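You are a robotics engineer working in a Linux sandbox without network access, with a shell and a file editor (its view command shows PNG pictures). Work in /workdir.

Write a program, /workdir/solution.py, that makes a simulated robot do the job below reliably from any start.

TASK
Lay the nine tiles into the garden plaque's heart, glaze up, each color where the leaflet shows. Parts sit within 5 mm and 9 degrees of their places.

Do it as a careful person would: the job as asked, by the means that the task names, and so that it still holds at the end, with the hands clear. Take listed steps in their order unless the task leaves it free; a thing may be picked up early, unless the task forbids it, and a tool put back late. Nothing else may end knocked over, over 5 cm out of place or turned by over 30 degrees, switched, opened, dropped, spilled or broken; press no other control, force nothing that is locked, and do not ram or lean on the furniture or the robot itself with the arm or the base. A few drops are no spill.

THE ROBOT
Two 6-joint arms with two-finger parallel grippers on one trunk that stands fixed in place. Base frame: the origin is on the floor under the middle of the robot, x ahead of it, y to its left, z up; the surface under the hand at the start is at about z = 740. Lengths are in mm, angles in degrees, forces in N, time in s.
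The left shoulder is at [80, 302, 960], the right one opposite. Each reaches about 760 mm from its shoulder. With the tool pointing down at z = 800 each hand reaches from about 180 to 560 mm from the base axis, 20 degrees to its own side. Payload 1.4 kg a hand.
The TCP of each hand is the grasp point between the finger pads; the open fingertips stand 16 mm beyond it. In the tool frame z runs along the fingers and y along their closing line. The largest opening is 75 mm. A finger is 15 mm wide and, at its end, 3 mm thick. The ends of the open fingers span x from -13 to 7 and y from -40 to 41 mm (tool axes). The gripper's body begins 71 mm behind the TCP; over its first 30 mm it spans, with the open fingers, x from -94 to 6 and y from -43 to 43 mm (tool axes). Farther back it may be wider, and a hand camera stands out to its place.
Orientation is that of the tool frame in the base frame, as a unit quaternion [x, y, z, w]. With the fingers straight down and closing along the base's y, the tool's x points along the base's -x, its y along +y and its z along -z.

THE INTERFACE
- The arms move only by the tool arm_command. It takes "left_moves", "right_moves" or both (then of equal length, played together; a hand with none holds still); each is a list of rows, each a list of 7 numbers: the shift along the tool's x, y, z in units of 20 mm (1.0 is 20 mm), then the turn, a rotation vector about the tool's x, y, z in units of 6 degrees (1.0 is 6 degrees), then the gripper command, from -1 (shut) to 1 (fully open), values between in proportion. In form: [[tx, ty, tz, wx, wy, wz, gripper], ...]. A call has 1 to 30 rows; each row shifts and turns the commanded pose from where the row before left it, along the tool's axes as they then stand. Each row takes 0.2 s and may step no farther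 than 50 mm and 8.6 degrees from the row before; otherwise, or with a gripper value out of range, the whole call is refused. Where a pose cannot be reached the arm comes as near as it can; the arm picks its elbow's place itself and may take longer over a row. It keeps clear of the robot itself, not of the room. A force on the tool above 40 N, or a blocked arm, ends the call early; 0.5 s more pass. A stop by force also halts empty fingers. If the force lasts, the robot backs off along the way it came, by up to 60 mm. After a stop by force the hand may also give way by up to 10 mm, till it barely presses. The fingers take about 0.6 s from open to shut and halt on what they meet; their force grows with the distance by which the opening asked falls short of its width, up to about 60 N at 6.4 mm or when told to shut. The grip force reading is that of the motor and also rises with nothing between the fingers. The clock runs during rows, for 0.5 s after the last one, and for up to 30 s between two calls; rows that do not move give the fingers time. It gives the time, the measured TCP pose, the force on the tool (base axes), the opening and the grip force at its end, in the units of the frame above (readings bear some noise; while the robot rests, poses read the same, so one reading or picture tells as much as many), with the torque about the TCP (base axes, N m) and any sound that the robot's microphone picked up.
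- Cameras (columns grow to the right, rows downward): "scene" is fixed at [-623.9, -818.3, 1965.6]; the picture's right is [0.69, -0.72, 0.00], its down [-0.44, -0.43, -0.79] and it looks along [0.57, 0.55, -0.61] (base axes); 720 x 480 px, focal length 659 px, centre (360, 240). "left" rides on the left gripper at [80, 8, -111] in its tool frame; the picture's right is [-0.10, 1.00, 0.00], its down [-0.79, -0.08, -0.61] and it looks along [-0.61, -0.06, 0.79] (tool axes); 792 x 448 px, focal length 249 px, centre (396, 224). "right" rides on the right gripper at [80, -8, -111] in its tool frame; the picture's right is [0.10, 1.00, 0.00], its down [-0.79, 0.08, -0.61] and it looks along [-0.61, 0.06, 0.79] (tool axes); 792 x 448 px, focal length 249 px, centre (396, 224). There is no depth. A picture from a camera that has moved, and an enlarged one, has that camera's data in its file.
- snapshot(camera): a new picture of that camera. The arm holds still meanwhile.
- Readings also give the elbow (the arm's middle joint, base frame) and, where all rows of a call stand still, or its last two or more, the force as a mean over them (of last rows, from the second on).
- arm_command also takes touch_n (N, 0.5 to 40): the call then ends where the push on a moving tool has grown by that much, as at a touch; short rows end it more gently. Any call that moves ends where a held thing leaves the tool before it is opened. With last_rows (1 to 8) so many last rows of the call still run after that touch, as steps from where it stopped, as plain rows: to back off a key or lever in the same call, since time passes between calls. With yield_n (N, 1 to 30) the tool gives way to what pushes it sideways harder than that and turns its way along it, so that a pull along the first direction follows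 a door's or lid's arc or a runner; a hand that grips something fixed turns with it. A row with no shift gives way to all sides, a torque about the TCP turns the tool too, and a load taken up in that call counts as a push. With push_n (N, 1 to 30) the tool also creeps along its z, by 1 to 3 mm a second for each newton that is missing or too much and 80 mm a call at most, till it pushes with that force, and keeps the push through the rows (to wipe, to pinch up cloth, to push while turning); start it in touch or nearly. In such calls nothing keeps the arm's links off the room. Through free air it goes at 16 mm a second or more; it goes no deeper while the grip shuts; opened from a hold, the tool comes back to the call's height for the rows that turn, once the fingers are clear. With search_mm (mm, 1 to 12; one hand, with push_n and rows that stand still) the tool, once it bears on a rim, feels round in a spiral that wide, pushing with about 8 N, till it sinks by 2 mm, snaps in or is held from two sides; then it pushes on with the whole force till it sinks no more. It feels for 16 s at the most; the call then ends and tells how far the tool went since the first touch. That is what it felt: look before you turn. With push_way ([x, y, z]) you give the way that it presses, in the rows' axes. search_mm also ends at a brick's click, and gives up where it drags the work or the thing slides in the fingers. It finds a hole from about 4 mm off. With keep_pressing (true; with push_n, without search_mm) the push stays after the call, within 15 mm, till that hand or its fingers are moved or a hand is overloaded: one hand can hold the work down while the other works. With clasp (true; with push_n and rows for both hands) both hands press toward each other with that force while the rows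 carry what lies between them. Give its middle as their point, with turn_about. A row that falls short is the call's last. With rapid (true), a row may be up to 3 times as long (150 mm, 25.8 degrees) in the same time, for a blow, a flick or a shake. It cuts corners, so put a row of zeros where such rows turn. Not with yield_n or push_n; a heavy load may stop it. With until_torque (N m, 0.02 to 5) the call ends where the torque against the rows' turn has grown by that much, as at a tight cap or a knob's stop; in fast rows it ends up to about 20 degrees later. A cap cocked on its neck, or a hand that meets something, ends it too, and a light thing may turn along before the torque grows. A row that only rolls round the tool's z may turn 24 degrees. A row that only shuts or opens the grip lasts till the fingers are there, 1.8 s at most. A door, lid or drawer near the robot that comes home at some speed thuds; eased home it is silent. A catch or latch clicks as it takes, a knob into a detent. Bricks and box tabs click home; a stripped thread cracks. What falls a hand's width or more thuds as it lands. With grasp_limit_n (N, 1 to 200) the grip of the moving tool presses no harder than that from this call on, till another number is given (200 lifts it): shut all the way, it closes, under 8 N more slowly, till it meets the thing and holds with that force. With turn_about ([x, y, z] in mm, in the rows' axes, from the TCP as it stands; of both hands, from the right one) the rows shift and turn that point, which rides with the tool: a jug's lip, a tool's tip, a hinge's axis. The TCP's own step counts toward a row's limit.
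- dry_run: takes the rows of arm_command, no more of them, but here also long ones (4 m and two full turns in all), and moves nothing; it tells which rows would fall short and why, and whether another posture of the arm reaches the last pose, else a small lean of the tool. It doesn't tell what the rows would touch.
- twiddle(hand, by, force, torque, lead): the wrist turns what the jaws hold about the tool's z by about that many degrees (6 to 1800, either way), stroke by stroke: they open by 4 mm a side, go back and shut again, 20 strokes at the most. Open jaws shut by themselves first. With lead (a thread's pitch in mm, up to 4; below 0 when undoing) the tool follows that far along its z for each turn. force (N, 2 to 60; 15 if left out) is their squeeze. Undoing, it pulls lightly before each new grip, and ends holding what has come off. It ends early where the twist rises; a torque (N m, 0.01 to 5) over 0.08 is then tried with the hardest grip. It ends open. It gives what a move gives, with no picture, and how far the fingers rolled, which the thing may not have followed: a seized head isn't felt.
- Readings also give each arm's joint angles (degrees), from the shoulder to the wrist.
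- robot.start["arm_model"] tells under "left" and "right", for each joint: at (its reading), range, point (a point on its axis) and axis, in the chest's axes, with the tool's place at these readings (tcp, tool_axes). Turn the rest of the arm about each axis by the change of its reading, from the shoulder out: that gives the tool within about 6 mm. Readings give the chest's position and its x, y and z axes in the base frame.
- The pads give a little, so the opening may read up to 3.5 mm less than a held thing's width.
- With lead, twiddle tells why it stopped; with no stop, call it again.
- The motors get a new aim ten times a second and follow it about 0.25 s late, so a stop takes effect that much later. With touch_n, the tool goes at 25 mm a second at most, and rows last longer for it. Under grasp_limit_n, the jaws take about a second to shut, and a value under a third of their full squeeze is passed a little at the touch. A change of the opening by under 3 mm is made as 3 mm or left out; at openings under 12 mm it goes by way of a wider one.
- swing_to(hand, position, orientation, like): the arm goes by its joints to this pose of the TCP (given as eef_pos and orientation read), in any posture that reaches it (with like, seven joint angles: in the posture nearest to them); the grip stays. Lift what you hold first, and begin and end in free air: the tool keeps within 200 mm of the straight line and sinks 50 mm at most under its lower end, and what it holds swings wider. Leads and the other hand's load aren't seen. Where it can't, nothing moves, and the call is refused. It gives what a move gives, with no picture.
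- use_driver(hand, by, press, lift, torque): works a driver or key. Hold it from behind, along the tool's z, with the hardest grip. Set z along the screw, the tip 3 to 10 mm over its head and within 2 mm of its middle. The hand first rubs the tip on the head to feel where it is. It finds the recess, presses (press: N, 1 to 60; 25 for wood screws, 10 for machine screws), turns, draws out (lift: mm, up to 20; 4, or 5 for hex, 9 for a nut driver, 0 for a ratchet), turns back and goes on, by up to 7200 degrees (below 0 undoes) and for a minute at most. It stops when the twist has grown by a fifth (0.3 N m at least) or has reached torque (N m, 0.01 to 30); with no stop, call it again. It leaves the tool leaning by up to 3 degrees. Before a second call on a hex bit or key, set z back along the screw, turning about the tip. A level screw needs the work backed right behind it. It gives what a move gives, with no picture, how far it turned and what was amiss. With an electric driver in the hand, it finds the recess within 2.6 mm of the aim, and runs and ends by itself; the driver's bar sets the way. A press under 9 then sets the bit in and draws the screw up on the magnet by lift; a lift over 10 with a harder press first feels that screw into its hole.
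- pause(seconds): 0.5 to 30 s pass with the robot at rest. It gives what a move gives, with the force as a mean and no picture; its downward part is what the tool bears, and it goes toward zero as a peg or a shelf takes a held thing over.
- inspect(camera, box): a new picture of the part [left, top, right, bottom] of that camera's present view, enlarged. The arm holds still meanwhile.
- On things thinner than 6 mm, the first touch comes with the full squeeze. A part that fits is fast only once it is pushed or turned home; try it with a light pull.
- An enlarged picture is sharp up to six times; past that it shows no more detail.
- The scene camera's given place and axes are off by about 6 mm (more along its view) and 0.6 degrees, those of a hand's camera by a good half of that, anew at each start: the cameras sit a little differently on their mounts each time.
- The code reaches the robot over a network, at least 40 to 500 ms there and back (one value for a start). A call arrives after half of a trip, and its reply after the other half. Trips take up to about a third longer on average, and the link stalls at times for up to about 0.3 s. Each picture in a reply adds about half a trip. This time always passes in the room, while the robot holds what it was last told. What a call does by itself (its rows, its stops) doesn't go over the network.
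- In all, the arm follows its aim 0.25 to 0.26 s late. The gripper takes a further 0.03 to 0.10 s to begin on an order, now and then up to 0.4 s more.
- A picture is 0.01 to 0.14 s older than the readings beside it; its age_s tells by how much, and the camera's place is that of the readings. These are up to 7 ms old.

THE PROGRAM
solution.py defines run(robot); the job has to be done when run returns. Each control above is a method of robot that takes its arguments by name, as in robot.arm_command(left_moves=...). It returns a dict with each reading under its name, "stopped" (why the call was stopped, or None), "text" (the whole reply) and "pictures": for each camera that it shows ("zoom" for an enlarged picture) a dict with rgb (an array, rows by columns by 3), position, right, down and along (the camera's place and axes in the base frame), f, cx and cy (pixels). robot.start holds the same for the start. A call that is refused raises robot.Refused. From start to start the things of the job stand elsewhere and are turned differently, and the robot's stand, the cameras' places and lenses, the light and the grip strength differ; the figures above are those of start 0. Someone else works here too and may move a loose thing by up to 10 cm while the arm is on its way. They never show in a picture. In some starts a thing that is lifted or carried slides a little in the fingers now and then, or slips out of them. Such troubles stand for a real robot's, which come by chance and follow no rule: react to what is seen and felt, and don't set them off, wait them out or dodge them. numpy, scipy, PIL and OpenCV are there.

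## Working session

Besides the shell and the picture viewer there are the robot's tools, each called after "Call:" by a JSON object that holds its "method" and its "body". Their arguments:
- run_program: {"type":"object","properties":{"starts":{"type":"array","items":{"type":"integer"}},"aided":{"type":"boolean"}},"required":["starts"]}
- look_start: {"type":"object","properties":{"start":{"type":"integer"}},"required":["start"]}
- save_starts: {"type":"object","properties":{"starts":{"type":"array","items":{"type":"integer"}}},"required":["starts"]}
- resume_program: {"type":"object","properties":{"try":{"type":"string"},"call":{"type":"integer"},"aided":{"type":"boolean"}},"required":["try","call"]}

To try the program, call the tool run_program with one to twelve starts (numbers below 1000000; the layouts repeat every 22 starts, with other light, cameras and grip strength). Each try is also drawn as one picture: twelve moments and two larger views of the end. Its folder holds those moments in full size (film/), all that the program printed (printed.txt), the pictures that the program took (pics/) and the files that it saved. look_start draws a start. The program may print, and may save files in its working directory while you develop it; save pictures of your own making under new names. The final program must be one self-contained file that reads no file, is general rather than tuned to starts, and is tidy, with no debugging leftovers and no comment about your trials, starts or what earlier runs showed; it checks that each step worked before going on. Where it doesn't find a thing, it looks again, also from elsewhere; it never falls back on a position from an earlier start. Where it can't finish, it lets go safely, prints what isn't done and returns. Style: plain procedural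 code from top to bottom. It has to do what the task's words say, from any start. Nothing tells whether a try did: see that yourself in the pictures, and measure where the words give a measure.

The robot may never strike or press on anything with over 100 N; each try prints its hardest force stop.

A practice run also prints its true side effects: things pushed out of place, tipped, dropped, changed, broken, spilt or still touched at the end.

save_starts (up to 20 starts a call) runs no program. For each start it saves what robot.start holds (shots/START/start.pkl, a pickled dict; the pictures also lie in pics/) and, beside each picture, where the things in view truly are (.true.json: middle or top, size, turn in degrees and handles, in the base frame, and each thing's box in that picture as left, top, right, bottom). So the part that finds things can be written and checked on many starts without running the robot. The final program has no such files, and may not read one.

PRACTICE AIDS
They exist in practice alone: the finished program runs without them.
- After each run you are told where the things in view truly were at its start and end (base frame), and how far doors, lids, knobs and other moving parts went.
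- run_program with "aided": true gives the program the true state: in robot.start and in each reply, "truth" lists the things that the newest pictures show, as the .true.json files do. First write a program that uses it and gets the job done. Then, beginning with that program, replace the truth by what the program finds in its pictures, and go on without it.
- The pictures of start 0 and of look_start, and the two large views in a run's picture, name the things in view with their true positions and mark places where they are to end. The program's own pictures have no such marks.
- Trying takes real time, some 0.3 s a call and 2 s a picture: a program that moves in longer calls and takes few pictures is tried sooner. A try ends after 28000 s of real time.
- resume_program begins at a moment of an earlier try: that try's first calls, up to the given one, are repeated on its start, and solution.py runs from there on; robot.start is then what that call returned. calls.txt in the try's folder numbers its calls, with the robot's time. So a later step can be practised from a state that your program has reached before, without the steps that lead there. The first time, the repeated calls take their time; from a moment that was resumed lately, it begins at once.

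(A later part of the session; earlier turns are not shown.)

View /workdir/tmp/a.png

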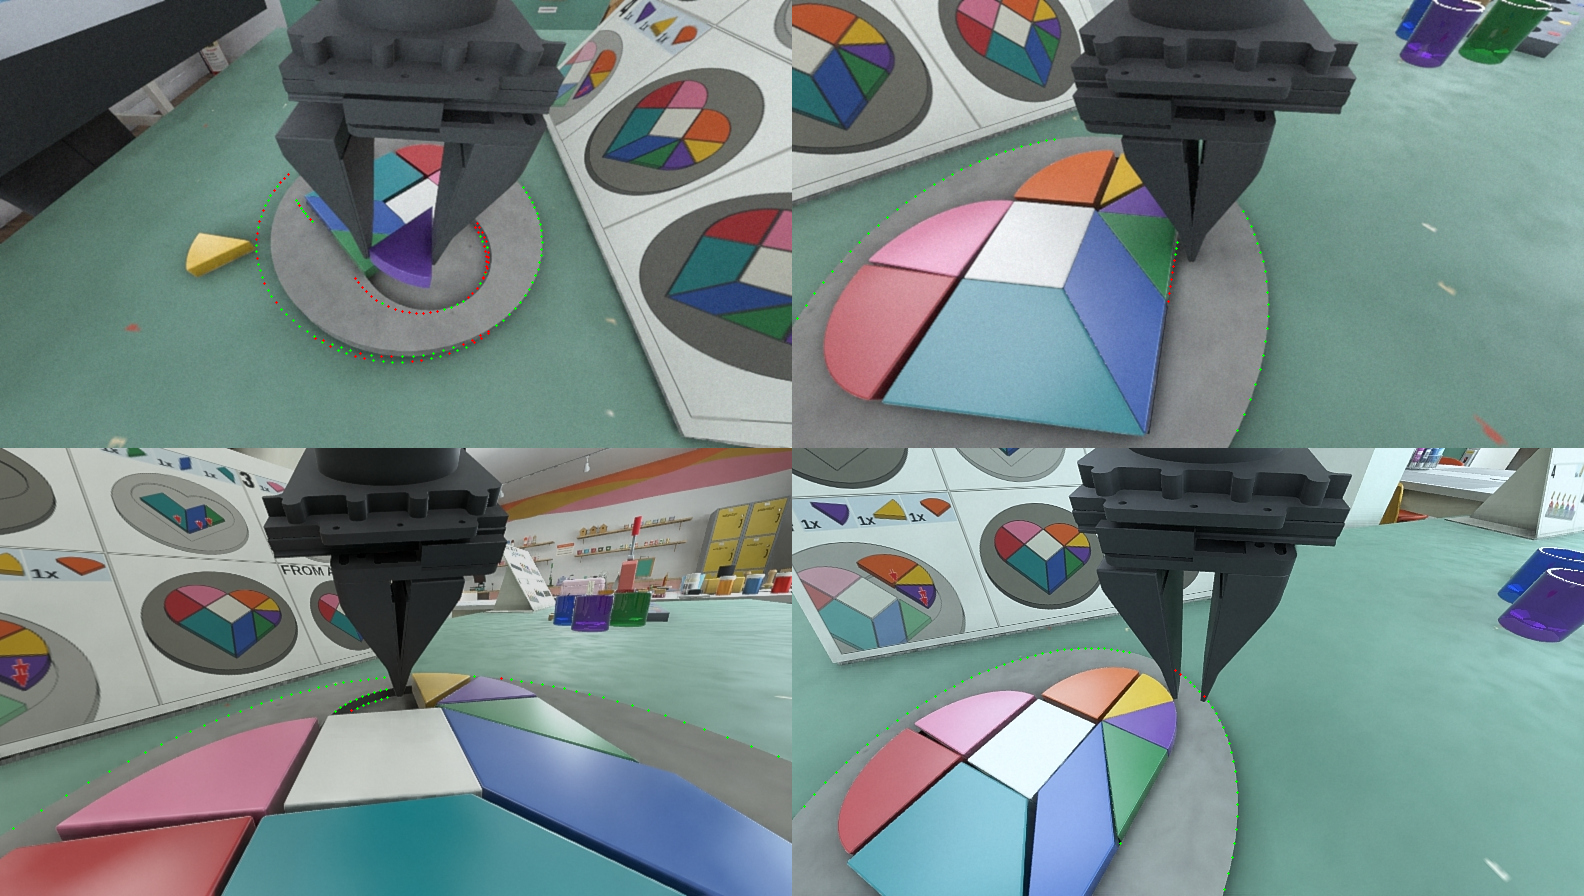

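```bash
cd /workdir && ls src dev && wc -l src/* && cat src/a_core.py src/b_vision.py
```

```text
dev:
build.sh
cal0.py
cal1.py
cal2.py
cal3.py
col0.py
core.py
ed.py
harness.py
kin0.py
kin1.py
lib0.py
load.py
mot0.py
plot.py
seg.sh
t1.py
t10.py
t11.py
t12.py
t13.py
t14.py
t15.py
t16.py
t17.py
t18.py
t19.py
t2.py
t20.py
t21.py
t22.py
t23.py
t24.py
t25.py
t26.py
t27.py
t28.py
t29.py
t3.py
t30.py
t4.py
t5.py
t6.py
t7.py
t8.py
t9.py
vis.py
x0.py
x1.py
x10.py
x11.py
x12.py
x2.py
x3.py
x4.py
x5.py
x6.py
x7.py
x8.py
x9.py

src:
a_core.py
b_vision.py
c_find.py
d_move.py
e_learn.py
e_map.py
f_watch.py
g_survey.py
h_plan.py
i_work.py
j_main.py
  270 src/a_core.py
  201 src/b_vision.py
  102 src/c_find.py
  180 src/d_move.py
   92 src/e_learn.py
   61 src/e_map.py
  127 src/f_watch.py
   82 src/g_survey.py
  185 src/h_plan.py
  177 src/i_work.py
  104 src/j_main.py
 1581 total
from contextlib import suppress
from types import SimpleNamespace as Record

import cv2
import numpy as np
from scipy.optimize import least_squares, minimize
from scipy.spatial import ConvexHull
from scipy.spatial.distance import cdist
from scipy.spatial.transform import Rotation

TABLE = 740.0
UP = np.array([0.0, 0.0, 1.0])


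# ---------------------------------------------------------------- frames

def pose(position=(0, 0, 0), turn=(0, 0, 0)):
    frame = np.eye(4)
    frame[:3, :3] = cv2.Rodrigues(np.radians(np.asarray(turn, float)))[0]
    frame[:3, 3] = position
    return frame


def apply(frame, points):
    return points @ frame[:3, :3].T + frame[:3, 3]


def inverse(frame):
    return np.linalg.inv(frame)


def nudged(frame, step):
    """The frame shifted by step[:3] and turned about its own origin by step[3:], in base axes."""
    moved = pose(turn=step[3:]) @ frame
    moved[:3, 3] = frame[:3, 3] + step[:3]
    return moved


def shifted(frame, shift):
    return pose(shift) @ frame


def between(a, b):
    """The step that nudges frame a onto frame b."""
    turn = Rotation.from_matrix(b[:3, :3] @ a[:3, :3].T).as_rotvec(degrees=True)
    return np.r_[b[:3, 3] - a[:3, 3], turn]


def direction(angle):
    return np.array([np.cos(np.radians(angle)), np.sin(np.radians(angle)), 0.0])


def bearing(vector):
    return np.degrees(np.arctan2(vector[1], vector[0]))


def tool_pose(position, heading, lean):
    """Fingers down, closing across the heading, their tips leaning out along it."""
    return pose(position, (0, 0, heading)) @ pose(turn=(0, 180 - lean, 0))


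# ---------------------------------------------------------------- arm kinematics

SIDE = {"left": 1, "right": -1}
UPPER_ARM, FOREARM, CRANK = 264.0, np.hypot(245, 60), np.arctan2(60, 245)
JOINT_LOW = np.array([-148, -88, 27, -88, 2, -118])
JOINT_HIGH = np.array([173, 118, 160, 88, 178, 118])


def shoulder(hand):
    return np.array([60.0, 300.0 * SIDE[hand], 960.0])


def forward(hand, q):
    s = SIDE[hand]
    frame = pose(shoulder(hand), (0, 0, -s * q[0]))
    for position, turn in (((20, 0, 0), (0, q[1] - 90, 0)), ((UPPER_ARM, 0, 0), (0, q[2], 0)),
                           ((245, 0, 60), (0, q[3], 0)), ((74, 0, 0), (0, 0, s * (q[4] - 90))),
                           ((166.3, 0, 0), (-s * q[5], 0, 0)), ((0, 0, -44), (0, 90, 0))):
        frame = frame @ pose(position, turn)
    return frame


def backward(hand, tool):
    """Joint angles for a tool pose; out of reach, those of the stretched arm."""
    s = SIDE[hand]
    x, y, z = tool[:3, :3].T
    wrist = tool[:3, 3] - 166.3 * z - 44 * x - shoulder(hand)
    heading = bearing(wrist)
    out, across = direction(heading), direction(heading + 90)
    pitch = np.arctan2(-z[2], z @ out)
    under = -np.sin(pitch) * out - np.cos(pitch) * UP
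    reach, height = wrist @ out - 20 - 74 * np.cos(pitch), wrist[2] + 74 * np.sin(pitch)
    bend = np.arccos(np.clip((reach ** 2 + height ** 2 - UPPER_ARM ** 2 - FOREARM ** 2)
                             / (2 * UPPER_ARM * FOREARM), -1, 1))
    raised = np.arctan2(height, reach) + np.arctan2(FOREARM * np.sin(bend), UPPER_ARM + FOREARM * np.cos(bend))
    return np.r_[-s * heading, np.degrees([np.pi / 2 - raised, bend + CRANK, pitch + raised - bend - CRANK,
                                           np.pi / 2 + s * np.arcsin(np.clip(z @ across, -1, 1)),
                                           -s * np.arctan2(-under @ y, under @ x)])]


def nominal_mount(hand):
    s = SIDE[hand]
    along, right = (v / np.linalg.norm(v) for v in (np.array([-80, -8 * s, 104]), np.array([-0.1 * s, 1, 0])))
    frame = pose((80, 8 * s, -111))
    frame[:3, :3] = np.c_[right, np.cross(along, right), along]
    return frame


def tool_at(arm, q):
    """Where the tool truly is at these joint readings, by the arm's calibration."""
    return nudged(shifted(forward(arm.hand, q + arm.zero), arm.stand), arm.drift)


def joints_at(arm, tool):
    return backward(arm.hand, shifted(nudged(tool, -arm.drift), -arm.stand)) - arm.zero


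def strain(arm, tool):
    """How awkward the pose is, near a joint's limit or with the elbow stretched; infinite out of reach."""
    q = joints_at(arm, tool)
    elbow = min(q[2], q[2] + arm.zero[2])
    spare = min((q - JOINT_LOW).min(), (JOINT_HIGH - q).min(), elbow - JOINT_LOW[2])
    return np.inf if spare < 2 else max(0, 16 - spare) / 5 + max(0, 52 - elbow) / 8


# ---------------------------------------------------------------- shapes

UNIT, GROUT, THICK, ROUNDING, FOOT = 54.0, 1.0, 15.0, 0.9, 1.35
RADIUS, RIM, FLOOR, TIP, PLAY = 120.0, 18.0, 12.0, 94.5, 0.35
PAD, CORNER = np.array([2.0, 0.0, 13.0]), np.array([6.5, 0.0, 15.6])
FINGERTIP = pose(CORNER)


def arc(centre, radius, start, end, step):
    angles = np.radians(np.linspace(start, end, round((end - start) / step) + 1))
    return np.asarray(centre) + radius * np.c_[np.cos(angles), np.sin(angles)]


def sector(centre, start, end):
    return np.vstack([[centre], arc(centre, 1, start, end, 7.5)])


# The leaflet's pattern in its order of laying, in tile units along the heart's straight sides from its tip.
PATTERN = {
    "green": [(1, 0), (2, 0), (2, 1)],
    "blue": [(0, 0), (1, 0), (2, 1), (1, 1)],
    "teal": [(0, 0), (1, 1), (1, 2), (0, 2)],
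    "white": [(1, 1), (2, 1), (2, 2), (1, 2)],
    "red": sector((1, 2), 90, 180),
    "pink": sector((1, 2), 0, 90),
    "purple": sector((2, 1), -90, -45),
    "yellow": sector((2, 1), -45, 0),
    "orange": sector((2, 1), 0, 90),
}


def normals_of(outline):
    along = np.roll(outline, -1, 0) - outline
    return np.c_[along[:, 1], -along[:, 0]] / np.linalg.norm(along, axis=1)[:, None]


def inset(outline, by):
    normal = normals_of(outline)
    before = np.roll(normal, 1, 0)
    return outline - by * (normal + before) / (1 + (normal * before).sum(1))[:, None]


def at_height(outline, z):
    return np.c_[outline, np.full(len(outline), z)]


def prism(outline, low, high):
    return np.vstack([at_height(outline, low), at_height(outline, high)])


def hull_planes(points):
    return np.unique(ConvexHull(points).equations.round(5), axis=0)


def edge_points(a, b, spacing, faces=(UP, UP), needed=0, rounding=0.0):
    """Rows along an edge: point, tangent, its two faces' normals, how many must face the camera, and its radius."""
    a, b = np.asarray(a, float), np.asarray(b, float)
    length = np.linalg.norm(b - a)
    count = max(1, round(length / spacing))
    return [np.r_[a + (b - a) * (k + 0.5) / count, (b - a) / length, faces[0], faces[1], needed, rounding]
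            for k in range(count)]


def ring_edges(outline, z, spacing, faces, needed, rounding=0.0):
    return [row for a, b, pair in zip(outline, np.roll(outline, -1, 0), faces)
            for row in edge_points((*a, z), (*b, z), spacing, pair, needed, rounding)]


def wall_edges(outline, low, high, spacing, facing, rounding=0.0):
    """The edges of a prism, or with facing -1 those of a recess."""
    normals = facing * at_height(normals_of(outline), 0)
    return (ring_edges(outline, high, spacing, [(n, UP) for n in normals], 1, rounding)
            + ring_edges(outline, low, spacing, [(n, -facing * UP) for n in normals], 1 + (facing < 0), rounding))


def outline_points(tile, spacing):
    """Points round the edge of the tile's glaze, and the outward normals there."""
    faces = [(normal, UP) for normal in at_height(normals_of(tile.outline), 0)]
    rows = np.array(ring_edges(tile.outline, THICK / 2, spacing, faces, 0))
    return rows[:, :3], rows[:, 6:9]


def tile_edges(outline):
    """The rounded edges of the glazed body, and those of its bare foot."""
    normals, core = at_height(normals_of(outline), 0), inset(outline, ROUNDING)
    low, high = FOOT + ROUNDING - THICK / 2, THICK / 2 - ROUNDING
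    rows = wall_edges(core, low, high, 2.5, 1, ROUNDING)
    rows += ring_edges(inset(outline, 0.8), -THICK / 2, 4, [[0.85 * n - 0.53 * UP] * 2 for n in normals], 1)
    for corner, normal, before in zip(core, normals, np.roll(normals, 1, 0)):
        if normal @ before < 0.9:
            rows += edge_points((*corner, low), (*corner, high), 2.5, (normal, before), 1, ROUNDING)
    return np.array(rows)


def make_tile(name):
    """A tile about its centre of mass; place is where it belongs in the plaque's frame."""
    outline = inset(UNIT * np.array(PATTERN[name], float), GROUT)
    moments = cv2.moments(outline.astype(np.float32))
    middle = np.array([moments["m10"], moments["m01"]]) / moments["m00"]
    outline = outline - middle
    corners = prism(outline, -THICK / 2, THICK / 2)
    turns = [turn for turn in (0, 90, 180, 270)
             if cdist(apply(pose(turn=(0, 0, turn)), corners), corners).min(1).max() < 0.5]
    return Record(name=name, turns=turns, outline=outline, corners=corners, planes=hull_planes(corners), height=THICK / 2,
                  radius=(moments["m00"] / np.pi) ** 0.5, pose=None, laid=False, lost=True, steps=0, nudges=0,
                  edges=tile_edges(outline),
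                  place=pose((*(middle - TIP / 2 ** 0.5), FLOOR + THICK / 2)))


def turned_like(tile, frame, model):
    """Of the frames in which the tile looks the same, the one that is turned most like the model."""
    frames = [frame @ pose(turn=(0, 0, turn)) for turn in tile.turns]
    return max(frames, key=lambda same: same[:3, 0] @ model[:3, 0])


def make_plaque():
    lobe = arc((2, 1), 1, -90, 90, 5)
    heart = inset(UNIT * np.vstack([[(0, 0)], lobe, lobe[-2::-1, ::-1]]), -PLAY) - TIP / 2 ** 0.5
    disc = arc((0, 0), RADIUS, 0, 357, 3)
    return Record(name="plaque", outline=heart, corners=prism(disc[::4], 0, RIM), height=0.0, radius=RADIUS,
                  planes=hull_planes(prism(disc[::4], 0, FLOOR - 1)), pose=pose(TABLE * UP),
                  edges=np.array(wall_edges(heart, FLOOR, RIM, 4, -1) + wall_edges(disc, 0, RIM, 6, 1)))


def make_fingers(width):
    """The fingers' outline as their own camera sees it, in the tool frame."""
    y = width / 2
    lines = np.array([[(6.5, y + 2.65, 14), (6.5, y + 7, -10)], [(4.5, y, 15.6), (-3, y, 15.6)],
                      [(-5, y, 14.8), (-13, y, 6.8)]])
    rows = [row for s in (1, -1) for a, b in lines * (1, s, 1) for row in edge_points(a, b, 0.7)]
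    return Record(name="fingers", edges=np.array(rows), pose=np.eye(4))


def hand_hulls(width):
    """Convex pieces that enclose the fingers and the gripper's body, in the tool frame."""
    def ring(s, z, back, thick):
        return [(x, s * (width / 2 + y), z) for x in (back, 7.5) for y in (-0.7, thick)]

    hulls = [ring(s, 16.7, -5, 3.2) + ring(s, -12, -33, 8) for s in (1, -1)]
    hulls += [ring(s, -12, -33, 8) + ring(s, -66, -88, 34) + ring(s, -76, -94, 34) for s in (1, -1)]
    hulls.append([(x, y, z) for x in (-96, 8) for y in (-54, 54) for z in (-62, -125)])
    return [np.array(hull, float) for hull in hulls]


# ---------------------------------------------------------------- seeing

# Hue, its tolerance, and the least saturation of each glaze.
HUES = {"red": (357, 16, 0.2), "orange": (20, 18, 0.15), "yellow": (47, 18, 0.15), "green": (138, 30, 0.33),
        "teal": (189, 20, 0.2), "blue": (222, 24, 0.2), "purple": (262, 28, 0.15), "pink": (333, 24, 0.08)}
SAME_SHAPE = (("red", "pink", "orange"), ("purple", "yellow"))
ANY_TURN, SLIGHT_TURN = range(0, 360, 6), range(-9, 10, 3)
SEEN, SURE = 0.62, 0.8

# How far a fit may move a thing or a camera, in mm along and degrees about the base axes.
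LEVEL = np.array([1, 1, 1e-3, 1e-3, 1e-3, 1])
FREE = np.array([1, 1, 1, 2, 2, 2])
FIXED = np.full(6, 1e-3)
CALIBRATED = np.array([2.5, 2.5, 2.5, 0.4, 0.4, 0.4])


def make_view(picture, camera, tool=None, width=None):
    """A picture with its camera; free marks the pixels that the hand does not cover."""
    view = Record(image=picture["rgb"].astype(np.float32), f=picture["f"], camera=camera, distances=None,
                  centre=np.array([picture["cx"], picture["cy"]]) - 0.5)
    view.free = np.zeros(view.image.shape[:2], np.uint8)
    view.free[3:-3, 3:-3] = 1
    for hull in hand_hulls(width) if tool is not None else ():
        pixels = project(view, apply(tool, hull))[0]
        cv2.fillConvexPoly(view.free, cv2.convexHull(pixels.round().astype(np.int32)), 0)
    return view


def project(view, points):
    local = (points - view.camera[:3, 3]) @ view.camera[:3, :3]
    depth = np.maximum(local[:, 2], 1.0)
    return view.f * local[:, :2] / depth[:, None] + view.centre, depth


def at_level(view, pixel, z):
    ray = view.camera[:3, :3] @ np.r_[(pixel - view.centre) / view.f, 1]
    return view.camera[:3, 3] + ray * (z - view.camera[2, 3]) / ray[2]


def look_up(image, pixels):
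    grid = pixels.clip(-9, 9999).astype(np.float32).reshape(len(pixels), -1, 2)
    return cv2.remap(image, grid, None, cv2.INTER_LINEAR).reshape(pixels.shape[:-1] + image.shape[2:])


def inside(outline, points):
    a, b = outline[None], np.roll(outline, -1, 0)[None]
    x, y = points[:, :1], points[:, 1:2]
    crosses = (a[..., 1] > y) != (b[..., 1] > y)
    at = a[..., 0] + (y - a[..., 1]) * (b[..., 0] - a[..., 0]) / np.where(crosses, b[..., 1] - a[..., 1], 1)
    return (crosses & (x < at)).sum(1) % 2 == 1


def hidden(body, eye, points):
    """Which of the points the body hides from the eye."""
    back = inverse(body.pose)
    eye, points = apply(back, eye), apply(back, points)
    start = points @ body.planes[:, :3].T + body.planes[:, 3] - 0.3
    rate = (eye - points) @ body.planes[:, :3].T
    t = -start / np.where(np.abs(rate) < 1e-9, 1e-9, rate)
    covered = np.where(rate < 0, t, 0).max(1).clip(0) < np.where(rate >= 0, t, 1).min(1).clip(None, 1)
    if body.name == "plaque":
        low = points[:, 2] < RIM - 1
        rim = points[low] + (eye - points[low]) * ((RIM - points[low, 2]) / (eye[2] - points[low, 2]))[:, None]
        covered[low] = (np.hypot(*rim[:, :2].T) < RADIUS - 1) & ~inside(body.outline, rim)
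    return covered


def facing_edges(view, body, frame):
    """The edges that face the camera, rounded ones at the line where they show."""
    rows = body.edges.copy()
    ray = apply(inverse(frame), view.camera[:3, 3]) - rows[:, :3]
    ray /= np.linalg.norm(ray, axis=1)[:, None]
    seen = sum((ray * rows[:, k:k + 3]).sum(1) > 0.03 for k in (6, 9))
    crease, grazed = rows[:, 6:9] + rows[:, 9:12], np.cross(rows[:, 3:6], ray)
    outward = np.where(seen[:, None] == 1, grazed * np.sign((grazed * crease).sum(1))[:, None], crease)
    rows[:, :3] += rows[:, 13:] * outward / (np.linalg.norm(outward, axis=1)[:, None] + 1e-9)
    return rows[seen >= rows[:, 12]]


def visible_edges(view, body, others):
    rows = facing_edges(view, body, body.pose)
    points = apply(body.pose, rows[:, :3])
    pixels, depth = project(view, points)
    keep = (depth > 20) & (look_up(view.free, pixels) > 0)
    for other in others:
        if other.pose is not None and (other is not body or body.name == "plaque") and keep.any():
            keep[keep] = ~hidden(other, view.camera[:3, 3], points[keep])
    return rows[keep]


def edge_geometry(view, frame, rows):
    """Edge points in space and in the picture, their normals there, and pixels along these per mm of shift."""
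    points = apply(frame, rows[:, :3])
    pixels, depth = project(view, points)
    along = project(view, points + 0.5 * rows[:, 3:6] @ frame[:3, :3].T)[0] - pixels
    normal = along[:, ::-1] * (1, -1) / (np.linalg.norm(along, axis=1)[:, None] + 1e-9)
    slope = np.c_[normal * view.f, -(normal * (pixels - view.centre)).sum(1)] / depth[:, None]
    return points, pixels, normal, slope @ view.camera[:3, :3].T


def find_edges(view, pixels, normal, window):
    """Offset along each normal to the likeliest colour step, and how clear that step is."""
    offsets = np.arange(-np.ceil(window) - 5, np.ceil(window) + 6)
    line = pixels[:, None] + normal[:, None] * offsets[None, :, None]
    along = normal[:, None, ::-1] * (-1, 1)
    profile = sum(look_up(view.image, line + k * along) for k in range(-2, 3)) / 5
    rise = np.linalg.norm(profile[:, 2:] - profile[:, :-2], axis=2) / 2
    rise = rise[:, 3:-3] - 0.8 * np.minimum(rise[:, :-6], rise[:, 6:])
    before, peak, after, offsets = rise[:, :-2], rise[:, 1:-1], rise[:, 2:], offsets[5:-5]
    merit = ((peak >= before) & (peak > after) & (peak > 1.5)) * peak / (np.abs(peak) + 6)
    merit *= np.exp(-2 * (offsets / window) ** 2)
    row, best = np.arange(len(pixels)), merit.argmax(1)
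    a, b, c = before[row, best], peak[row, best], after[row, best]
    fine = np.clip(0.5 * (a - c) / np.minimum(a - 2 * b + c, -1e-6), -0.5, 0.5)
    return offsets[best] + fine, (merit[row, best] > 0) * b / (np.abs(b) + 3)


def fit(view, bodies, spreads, camera_spread, others, windows):
    """Move the camera and the bodies onto the picture's edges; spreads say how far each may be off (mm, degrees)."""
    start = [view.camera] + [body.pose for body in bodies]
    prior = 1 / np.concatenate([camera_spread, *spreads]) ** 2
    for window in windows:
        matches = []
        for k, body in enumerate(bodies):
            rows = visible_edges(view, body, others)
            if len(rows):
                _, pixels, normal, _ = edge_geometry(view, body.pose, rows)
                offset, weight = find_edges(view, pixels, normal, window)
                matches.append((k, rows, pixels + offset[:, None] * normal, weight))
        scale = max(0.6, window / 4)
        for _ in range(3):
            now = [view.camera] + [body.pose for body in bodies]
            stiffness = np.diag(prior)
            pull = prior * np.concatenate([between(a, b) for a, b in zip(now, start)])
            for k, rows, found, weight in matches:
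                points, pixels, normal, slope = edge_geometry(view, bodies[k].pose, rows)
                miss = ((found - pixels) * normal).sum(1)
                weight = weight / (1 + (miss / scale) ** 2) ** 2 / (4 * scale ** 2)
                levers = [np.c_[slope, np.radians(np.cross(points - frame[:3, 3], slope))]
                          for frame in (view.camera, bodies[k].pose)]
                jacobian, columns = np.c_[-levers[0], levers[1]], np.r_[0:6, 6 * k + 6:6 * k + 12]
                stiffness[np.ix_(columns, columns)] += (jacobian.T * weight) @ jacobian
                pull[columns] += jacobian.T @ (weight * miss)
            steps = np.linalg.solve(stiffness, pull).reshape(-1, 6)
            view.camera = nudged(view.camera, steps[0])
            for body, step in zip(bodies, steps[1:]):
                body.pose = nudged(body.pose, step)


def narrowing(view, point, reach):
    """Search windows in pixels that narrow down from reach mm at the point."""
    widest = min(30.0, reach * view.f / project(view, point[None])[1][0])
    return np.geomspace(max(widest, 4), 2, 3 + int(widest > 6) + int(widest > 12))


def support(view, body, others):
    """The share of the body's visible edges that the picture bears out; less where few are visible."""
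    rows = visible_edges(view, body, others)
    if len(rows) == 0:
        return 0.0
    _, pixels, normal, slope = edge_geometry(view, body.pose, rows)
    offset, weight = find_edges(view, pixels, normal, 3)
    good = (np.abs(offset) < np.maximum(1.0, 0.4 * np.linalg.norm(slope, axis=1))) & (weight > 0.3)
    return good.sum() / max(len(rows), 0.18 * len(body.edges))


def edge_distances(view):
    """For each of twelve directions, every pixel's distance to an edge that faces that way."""
    if view.distances is None:
        smooth = cv2.GaussianBlur(view.image, (0, 0), 0.9)
        gx, gy = cv2.Sobel(smooth, -1, 1, 0), cv2.Sobel(smooth, -1, 0, 1)
        strongest = np.argmax(gx ** 2 + gy ** 2, axis=2)[..., None]
        gx, gy = (np.take_along_axis(g, strongest, 2)[..., 0] for g in (gx, gy))
        edges = cv2.Canny(gx.astype(np.int16), gy.astype(np.int16), 14, 30, L2gradient=True) > 0
        angle = np.degrees(np.arctan2(gy, gx))
        view.distances = [cv2.distanceTransform(np.uint8(~edges | (np.abs((angle - a + 90) % 180 - 90) > 18)),
                                                cv2.DIST_L2, 3) for a in range(0, 180, 15)]
    return view.distances


def slide(view, body, frames, reach, slack):
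    """Slide the body's outline in each frame over the picture; gives (score, pixel of its origin, frame), best first."""
    middle = project(view, frames[0][None, :3, 3])[0][0]
    corner = middle.round().astype(int)
    span = int(np.abs(project(view, apply(frames[0], body.edges[:, :3]))[0] - middle).max().clip(0, 300) * 1.5)
    half = span + reach
    cut = np.array([[1.0, 0, half - corner[0]], [0, 1, half - corner[1]]])
    maps = [cv2.warpAffine(np.where(view.free, np.exp(-(d / slack) ** 2), np.float32(0.3)), cut, (2 * half + 1,) * 2,
                           flags=cv2.INTER_NEAREST, borderValue=0.3) for d in edge_distances(view)]
    found = []
    for frame in frames:
        rows = facing_edges(view, body, frame)
        _, pixels, normal, _ = edge_geometry(view, frame, rows[::1 + len(rows) // 90])
        ways = np.round(bearing(normal.T) / 15).astype(int) % 12
        places = (pixels - corner + span).round().clip(0, 2 * span).astype(int)
        score = sum(maps[way][y:y + 2 * reach + 1, x:x + 2 * reach + 1] for way, (x, y) in zip(ways, places))
        _, best, _, where = cv2.minMaxLoc(score)
        found.append((best / len(ways), project(view, frame[None, :3, 3])[0][0] + where - reach, frame))
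    return sorted(found, key=lambda item: -item[0])
```

```bash
cd /workdir && cat src/c_find.py src/d_move.py
```

```text
def likeness(colours, name):
    """How well RGB colours suit the named thing, from 0 to 1."""
    hue, saturation, value = np.moveaxis(cv2.cvtColor(colours / np.float32(255), cv2.COLOR_RGB2HSV), -1, 0)
    if name == "plaque":
        return np.clip((0.2 - saturation) / 0.08, 0, 1) * (value > 0.3) * (value < 0.85)
    if name == "white":
        return np.clip((0.2 - saturation) / 0.08, 0, 1) * np.clip((value - 0.6) / 0.2, 0, 1)
    middle, width, palest = HUES[name]
    off = np.abs((hue - middle + 180) % 360 - 180)
    return np.clip(2 - 2 * off / width, 0, 1) * np.clip((saturation - palest) / 0.1, 0, 1) * (value > 0.2)


def likely_spots(view, body, count):
    """Frames on the table where a patch of the body's colour and size stands out, each with its merit."""
    x, y = np.meshgrid(np.arange(150, 870, 4.0), np.arange(-720, 720, 4.0))
    points = np.stack([x, y, np.full(x.shape, TABLE + THICK - 3)], -1)
    pixels, depth = project(view, points.reshape(-1, 3))
    pixels = pixels.reshape(*x.shape, 2)
    seen = (look_up(view.free, pixels) > 0) & (depth.reshape(x.shape) > 20)
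    patch = np.float32(likeness(look_up(view.image, pixels), body.name) * seen)
    inner, outer = (cv2.GaussianBlur(patch, (0, 0), body.radius * k / 4) for k in (0.5, 1.3))
    merit = inner - outer
    spots = []
    for _ in range(count):
        _, best, _, (column, row) = cv2.minMaxLoc(merit)
        if best > 0.04:
            spots.append((best, pose((*points[row, column, :2], TABLE + body.height))))
        cv2.circle(merit, (column, row), int(body.radius * 0.4), 0, -1)
    return spots


def colour_match(view, tile):
    """From 0.3 to 1, how well the tile's silhouette has its colour, and not that of a tile of the same shape."""
    corners = project(view, apply(tile.pose, tile.corners))[0].clip(-2000, 3000)
    mask = cv2.fillConvexPoly(np.zeros_like(view.free), cv2.convexHull(corners.round().astype(np.int32)), 1)
    colours = view.image[mask & view.free > 0]
    if len(colours) == 0:
        return 0.3
    names = next((names for names in SAME_SHAPE if tile.name in names), [tile.name])
    shares = {name: likeness(colours[None, ::1 + len(colours) // 2000], name).mean() for name in names}
    return min(1.0, 0.3 + 2 * shares[tile.name] * (shares[tile.name] == max(shares.values())))


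def search(view, body, frame, turns, reach):
    """The frame turned, and slid level by up to reach mm, to where the picture suggests the body; best first."""
    origin = frame[:3, 3]
    scale = view.f / project(view, origin[None])[1][0]
    frames = [nudged(frame, np.r_[0, 0, 0, 0, 0, turn]) for turn in turns]
    slack = max(1.5, turns.step * body.radius * scale / 100)
    found = slide(view, body, frames, int(min(reach * scale, 110)) + 2, slack)
    return [shifted(frame, at_level(view, pixel, origin[2]) - origin) for _, pixel, frame in found]


def best_fit(view, tile, frames, spread, camera_spread, others, windows):
    """Fit the tile from each of the frames; leaves it and the camera at the best fit and gives its support."""
    given, best = view.camera, (0.0, view.camera, tile.pose)
    for frame in frames:
        view.camera, tile.pose = given, frame
        fit(view, [tile], [spread], camera_spread, others, windows)
        best = max(best, (support(view, tile, others), view.camera, tile.pose), key=lambda item: item[0])
    score, view.camera, tile.pose = best
    return score


def best_camera(view, plaque, cameras, spread, others, windows):
    """Fit the camera to the plaque from each of these poses until one suits; leaves it at the best and gives its support."""
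    best = (0.0, view.camera)
    for view.camera in cameras:
        fit(view, [plaque], [FIXED], spread, others, windows)
        best = max(best, (support(view, plaque, others), view.camera), key=lambda item: item[0])
        if best[0] > 0.88:
            break
    score, view.camera = best
    return score


def cameras_near(view, plaque):
    """Poses that the camera may have if it is up to some 15 mm off."""
    given = view.camera
    yield given
    for rise in 0, 5, -5, 10, -10:
        view.camera = raised = shifted(given, rise * UP)
        for frame in search(view, plaque, plaque.pose, range(0, 1, 2), 15):
            yield plaque.pose @ inverse(frame) @ raised


def cameras_anywhere(view, plaque):
    """Poses that the camera may have against a plaque that lies anywhere on the table."""
    given = view.camera
    for tilt in (0, 0), (3, 0), (-3, 0), (0, 3), (0, -3), (4, 4), (-4, -4), (4, -4), (-4, 4):
        view.camera = tilted = nudged(given, np.r_[0, 0, 0, tilt, 0])
        for frame in [frame for _, spot in likely_spots(view, plaque, 2)
                      for frame in search(view, plaque, spot, ANY_TURN, 50)[:2]]:
            yield plaque.pose @ inverse(frame) @ tilted


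def find_plaque(view, plaque, riders):
    """Search the whole view for the plaque with the tiles that ride on it; gives the support and where it appears."""
    given, bodies = view.camera, [plaque, *riders]
    score = best_camera(view, plaque, cameras_anywhere(view, plaque), [20, 20, 15, 4, 4, 4], bodies, (20, 16, 12, 8, 5, 3, 2))
    found = given @ inverse(view.camera) @ plaque.pose
    return score, pose((*found[:2, 3], TABLE), (0, 0, bearing(found[:3, 0])))


# ---------------------------------------------------------------- moving

SAFE = TABLE + 125.0
NIMBLE = np.diag([1.0, 0, 0, 1, 0, 1])
FRICTION = np.array([0, 0.95, 0, 0.35, 0, 0])


class Setback(Exception):
    """A step did not go as planned."""


def stated_camera(picture):
    frame = pose(picture["position"])
    frame[:3, :3] = Rotation.from_matrix(np.c_[picture["right"], picture["down"], picture["along"]]).as_matrix()
    return frame


def make_arm(robot, hand):
    q = np.delete(robot.start["arm_model"][hand]["at"], 2)
    mount = inverse(forward(hand, q)) @ stated_camera(robot.start["pictures"][hand])
    return Record(hand=hand, q=q, aim=q, command=forward(hand, q), grip=1.0, width=75.0, parked=False, held=None,
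                  hold=None, zero=np.zeros(6), stand=np.zeros(3), drift=np.zeros(6), stated_mount=mount, mount=mount,
                  sightings=[])


def tool_of(arm):
    return tool_at(arm, arm.q)


def jacobian(arm, q, hold=np.eye(4)):
    """Shift and turn of a frame that rides on the tool, per degree of each joint."""
    here = tool_at(arm, q) @ hold
    return np.array([between(here, tool_at(arm, q + 0.1 * unit) @ hold) / 0.1 for unit in np.eye(6)]).T


def take_readings(arm, reply):
    """The joint readings are coarse, so the TCP reading refines them."""
    arm.q = np.delete(reply[arm.hand + "_joint angles"], 2)
    slope = jacobian(arm, arm.q)[:3]
    miss = reply[arm.hand + "_eef_pos"] - forward(arm.hand, arm.q)[:3, 3]
    arm.q = arm.q + slope.T @ np.linalg.solve(slope @ slope.T + 25 * np.eye(3), miss)
    arm.width = reply[arm.hand + "_gripper_width"]


def row_to(arm, frame):
    """The row from the commanded pose to the frame, rounded as the robot rounds it so that no error piles up."""
    step = between(np.eye(4), inverse(arm.command) @ frame)
    shift, turn = step[:3].round(1), step[3:].round(2)
    arm.command = arm.command @ pose(shift, turn)
    return [*(shift / 20).tolist(), *(turn / 6).tolist(), float(arm.grip)]


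def send(cell, arm, aims, **options):
    """Command the joint aims one after the other, in rows short enough for the interface."""
    rows = []
    for aim in aims:
        step = between(arm.command, forward(arm.hand, aim))
        count = int(max(np.linalg.norm(step[:3]) / 45, np.linalg.norm(step[3:]) / 7.8)) + 1
        rows += [row_to(arm, forward(arm.hand, q)) for q in np.linspace(arm.aim, aim, count + 1)[1:]]
        arm.aim = aim
    for first in range(0, len(rows), 30):
        reply = cell.robot.arm_command(**{arm.hand + "_moves": rows[first:first + 30]}, **options)
        take_readings(arm, reply)
        if reply["stopped"] or "out of reach" in reply["text"]:
            for each in cell.arms:
                each.aim, each.command = each.q, forward(each.hand, each.q)
            raise Setback(f"the {arm.hand} arm stopped short: {reply['stopped'] or 'out of reach'}")


def resting_aim(arm):
    """The present aim, but for the shoulder one that leaves its strong friction nothing to hold."""
    load = arm.held.radius ** 2 / 3000 if arm.held else 0
    return np.where((0, 1, 0, 0, 0, 0), arm.q - 0.05 - load, arm.aim)


def set_fingers(cell, arm, width, **options):
    arm.grip = np.clip(width / 37.5 - 1, -1, 1)
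    send(cell, arm, [resting_aim(arm)] * 3, **options)


def eased(count):
    return 0.5 - 0.5 * np.cos(np.linspace(0, np.pi, count + 1)[1:])


def swing_coordinates(arm, tool):
    """Radius, azimuth and height about the shoulder, and the tool's attitude against that azimuth."""
    offset = tool[:3, 3] - shoulder(arm.hand)
    attitude = pose(turn=(0, 0, -bearing(offset))) @ tool @ pose(turn=(0, -180, 0))
    return np.r_[np.hypot(*offset[:2]), bearing(offset), offset[2],
                 Rotation.from_matrix(attitude[:3, :3]).as_euler("ZYX", degrees=True)]


def swing_pose(arm, radius, azimuth, height, turn, lean, roll):
    """The pose at these coordinates, drawn in toward the shoulder as far as reach demands."""
    attitude = pose(turn=(0, 0, azimuth + turn)) @ pose(turn=(0, lean, 0)) @ pose(turn=(roll, 0, 0))
    for shorter in np.arange(radius, radius - 300, -3.0):
        tool = shifted(attitude @ pose(turn=(0, 180, 0)), shoulder(arm.hand) + shorter * direction(azimuth) + height * UP)
        if joints_at(arm, tool)[2] + arm.zero[2] > JOINT_LOW[2]:
            break
    return tool


def within_limits(q):
    return np.clip(q, JOINT_LOW - (0, 0, 4, 0, 0, 0), JOINT_HIGH)


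def travel(cell, arm, goal):
    """Swing the tool to the goal, with its height and attitude changing evenly on the way."""
    arm.parked = False
    a, b = swing_coordinates(arm, tool_of(arm)), swing_coordinates(arm, goal)
    rows = 1.6 * np.linalg.norm((b - a) / (42, 4.5, 42, 7, 7, 7))
    stops = np.linspace(a, b, int(rows / 24) + 2)
    for a, b in zip(stops, stops[1:]):
        count = int(rows / (len(stops) - 1)) + 4
        aims = [within_limits(joints_at(arm, swing_pose(arm, *(a + (b - a) * t)))) for t in eased(count)]
        send(cell, arm, aims + aims[-1:] * 2)


def hoist(cell, arm, goal, hold=np.eye(4)):
    """Take a frame that rides on the tool up or down to the goal; the elbow, which would stick and slip, rests."""
    q = arm.q.copy()
    for _ in range(4):
        miss = between(tool_at(arm, q) @ hold, goal)[[0, 1, 2, 5]]
        q[[0, 1, 3, 5]] += np.linalg.solve(jacobian(arm, q, hold)[np.ix_([0, 1, 2, 5], [0, 1, 3, 5])], miss)
    start = resting_aim(arm) + np.sign(q - arm.q) * FRICTION
    aims = [within_limits(start + (q - arm.q) * t) for t in eased(int(abs(q[1] - arm.q[1]) / 1.5) + 4)]
    send(cell, arm, aims + aims[-1:])


def rise(cell, arm, height):
    """Take the TCP straight up to the height, if it is lower."""
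    tool = tool_of(arm)
    if tool[2, 3] < height - 8:
        hoist(cell, arm, shifted(tool, (height - tool[2, 3]) * UP))


def trim(cell, arm, goal, hold, across, upward, rounds=8):
    """Bring a frame that rides on the tool to the goal, within so many mm across and upward.

    The light joints move it across while a shiver frees them of friction; a jolt of the shoulder sets its height.
    """
    for _ in range(rounds):
        miss, slope = between(tool_of(arm) @ hold, goal), jacobian(arm, arm.q, hold)
        if np.hypot(*miss[:2]) < across and abs(miss[2]) < upward and abs(miss[5]) < across:
            return
        step = np.clip(miss[2] / slope[2, 1], -0.7, 0.7) * (abs(miss[2]) > 0.8 * upward)
        miss, slope = (miss - step * slope[:, 1])[[0, 1, 5]], slope[[0, 1, 5]]
        aim = resting_aim(arm) + 0.8 * NIMBLE @ slope.T @ np.linalg.solve(slope @ NIMBLE @ slope.T, miss)
        jolt = 1.4 * np.sign(step) + 1.7 * step
        send(cell, arm, [within_limits(aim + (0, j, 0, 0, 0, shiver))
                         for j, shiver in ((jolt, 1), (step, -1), (step, 0.7), (step, 0))])


def anchor(cell, arm):
    """Rows are relative, so state the commanded pose outright now and then, in free air."""
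    quaternion = Rotation.from_matrix(arm.command[:3, :3]).as_quat()
    with suppress(cell.robot.Refused):
        take_readings(arm, cell.robot.swing_to(hand=arm.hand, position=arm.command[:3, 3].tolist(),
                                               orientation=quaternion.tolist(), like=np.insert(arm.aim, 2, 0).tolist()))


def park(cell, arm):
    if not arm.parked:
        rise(cell, arm, SAFE)
        travel(cell, arm, tool_pose((300, 500 * SIDE[arm.hand], 950), 30 * SIDE[arm.hand], 0))
        arm.parked = True


def fly(cell, arm, goal):
    """Take the empty hand to a goal in free air, with the other arm out of its way."""
    for other in cell.arms:
        if other is not arm:
            park(cell, other)
    rise(cell, arm, SAFE)
    arm.drift, arm.grip = np.zeros(6), 1.0
    travel(cell, arm, goal)
    anchor(cell, arm)
```

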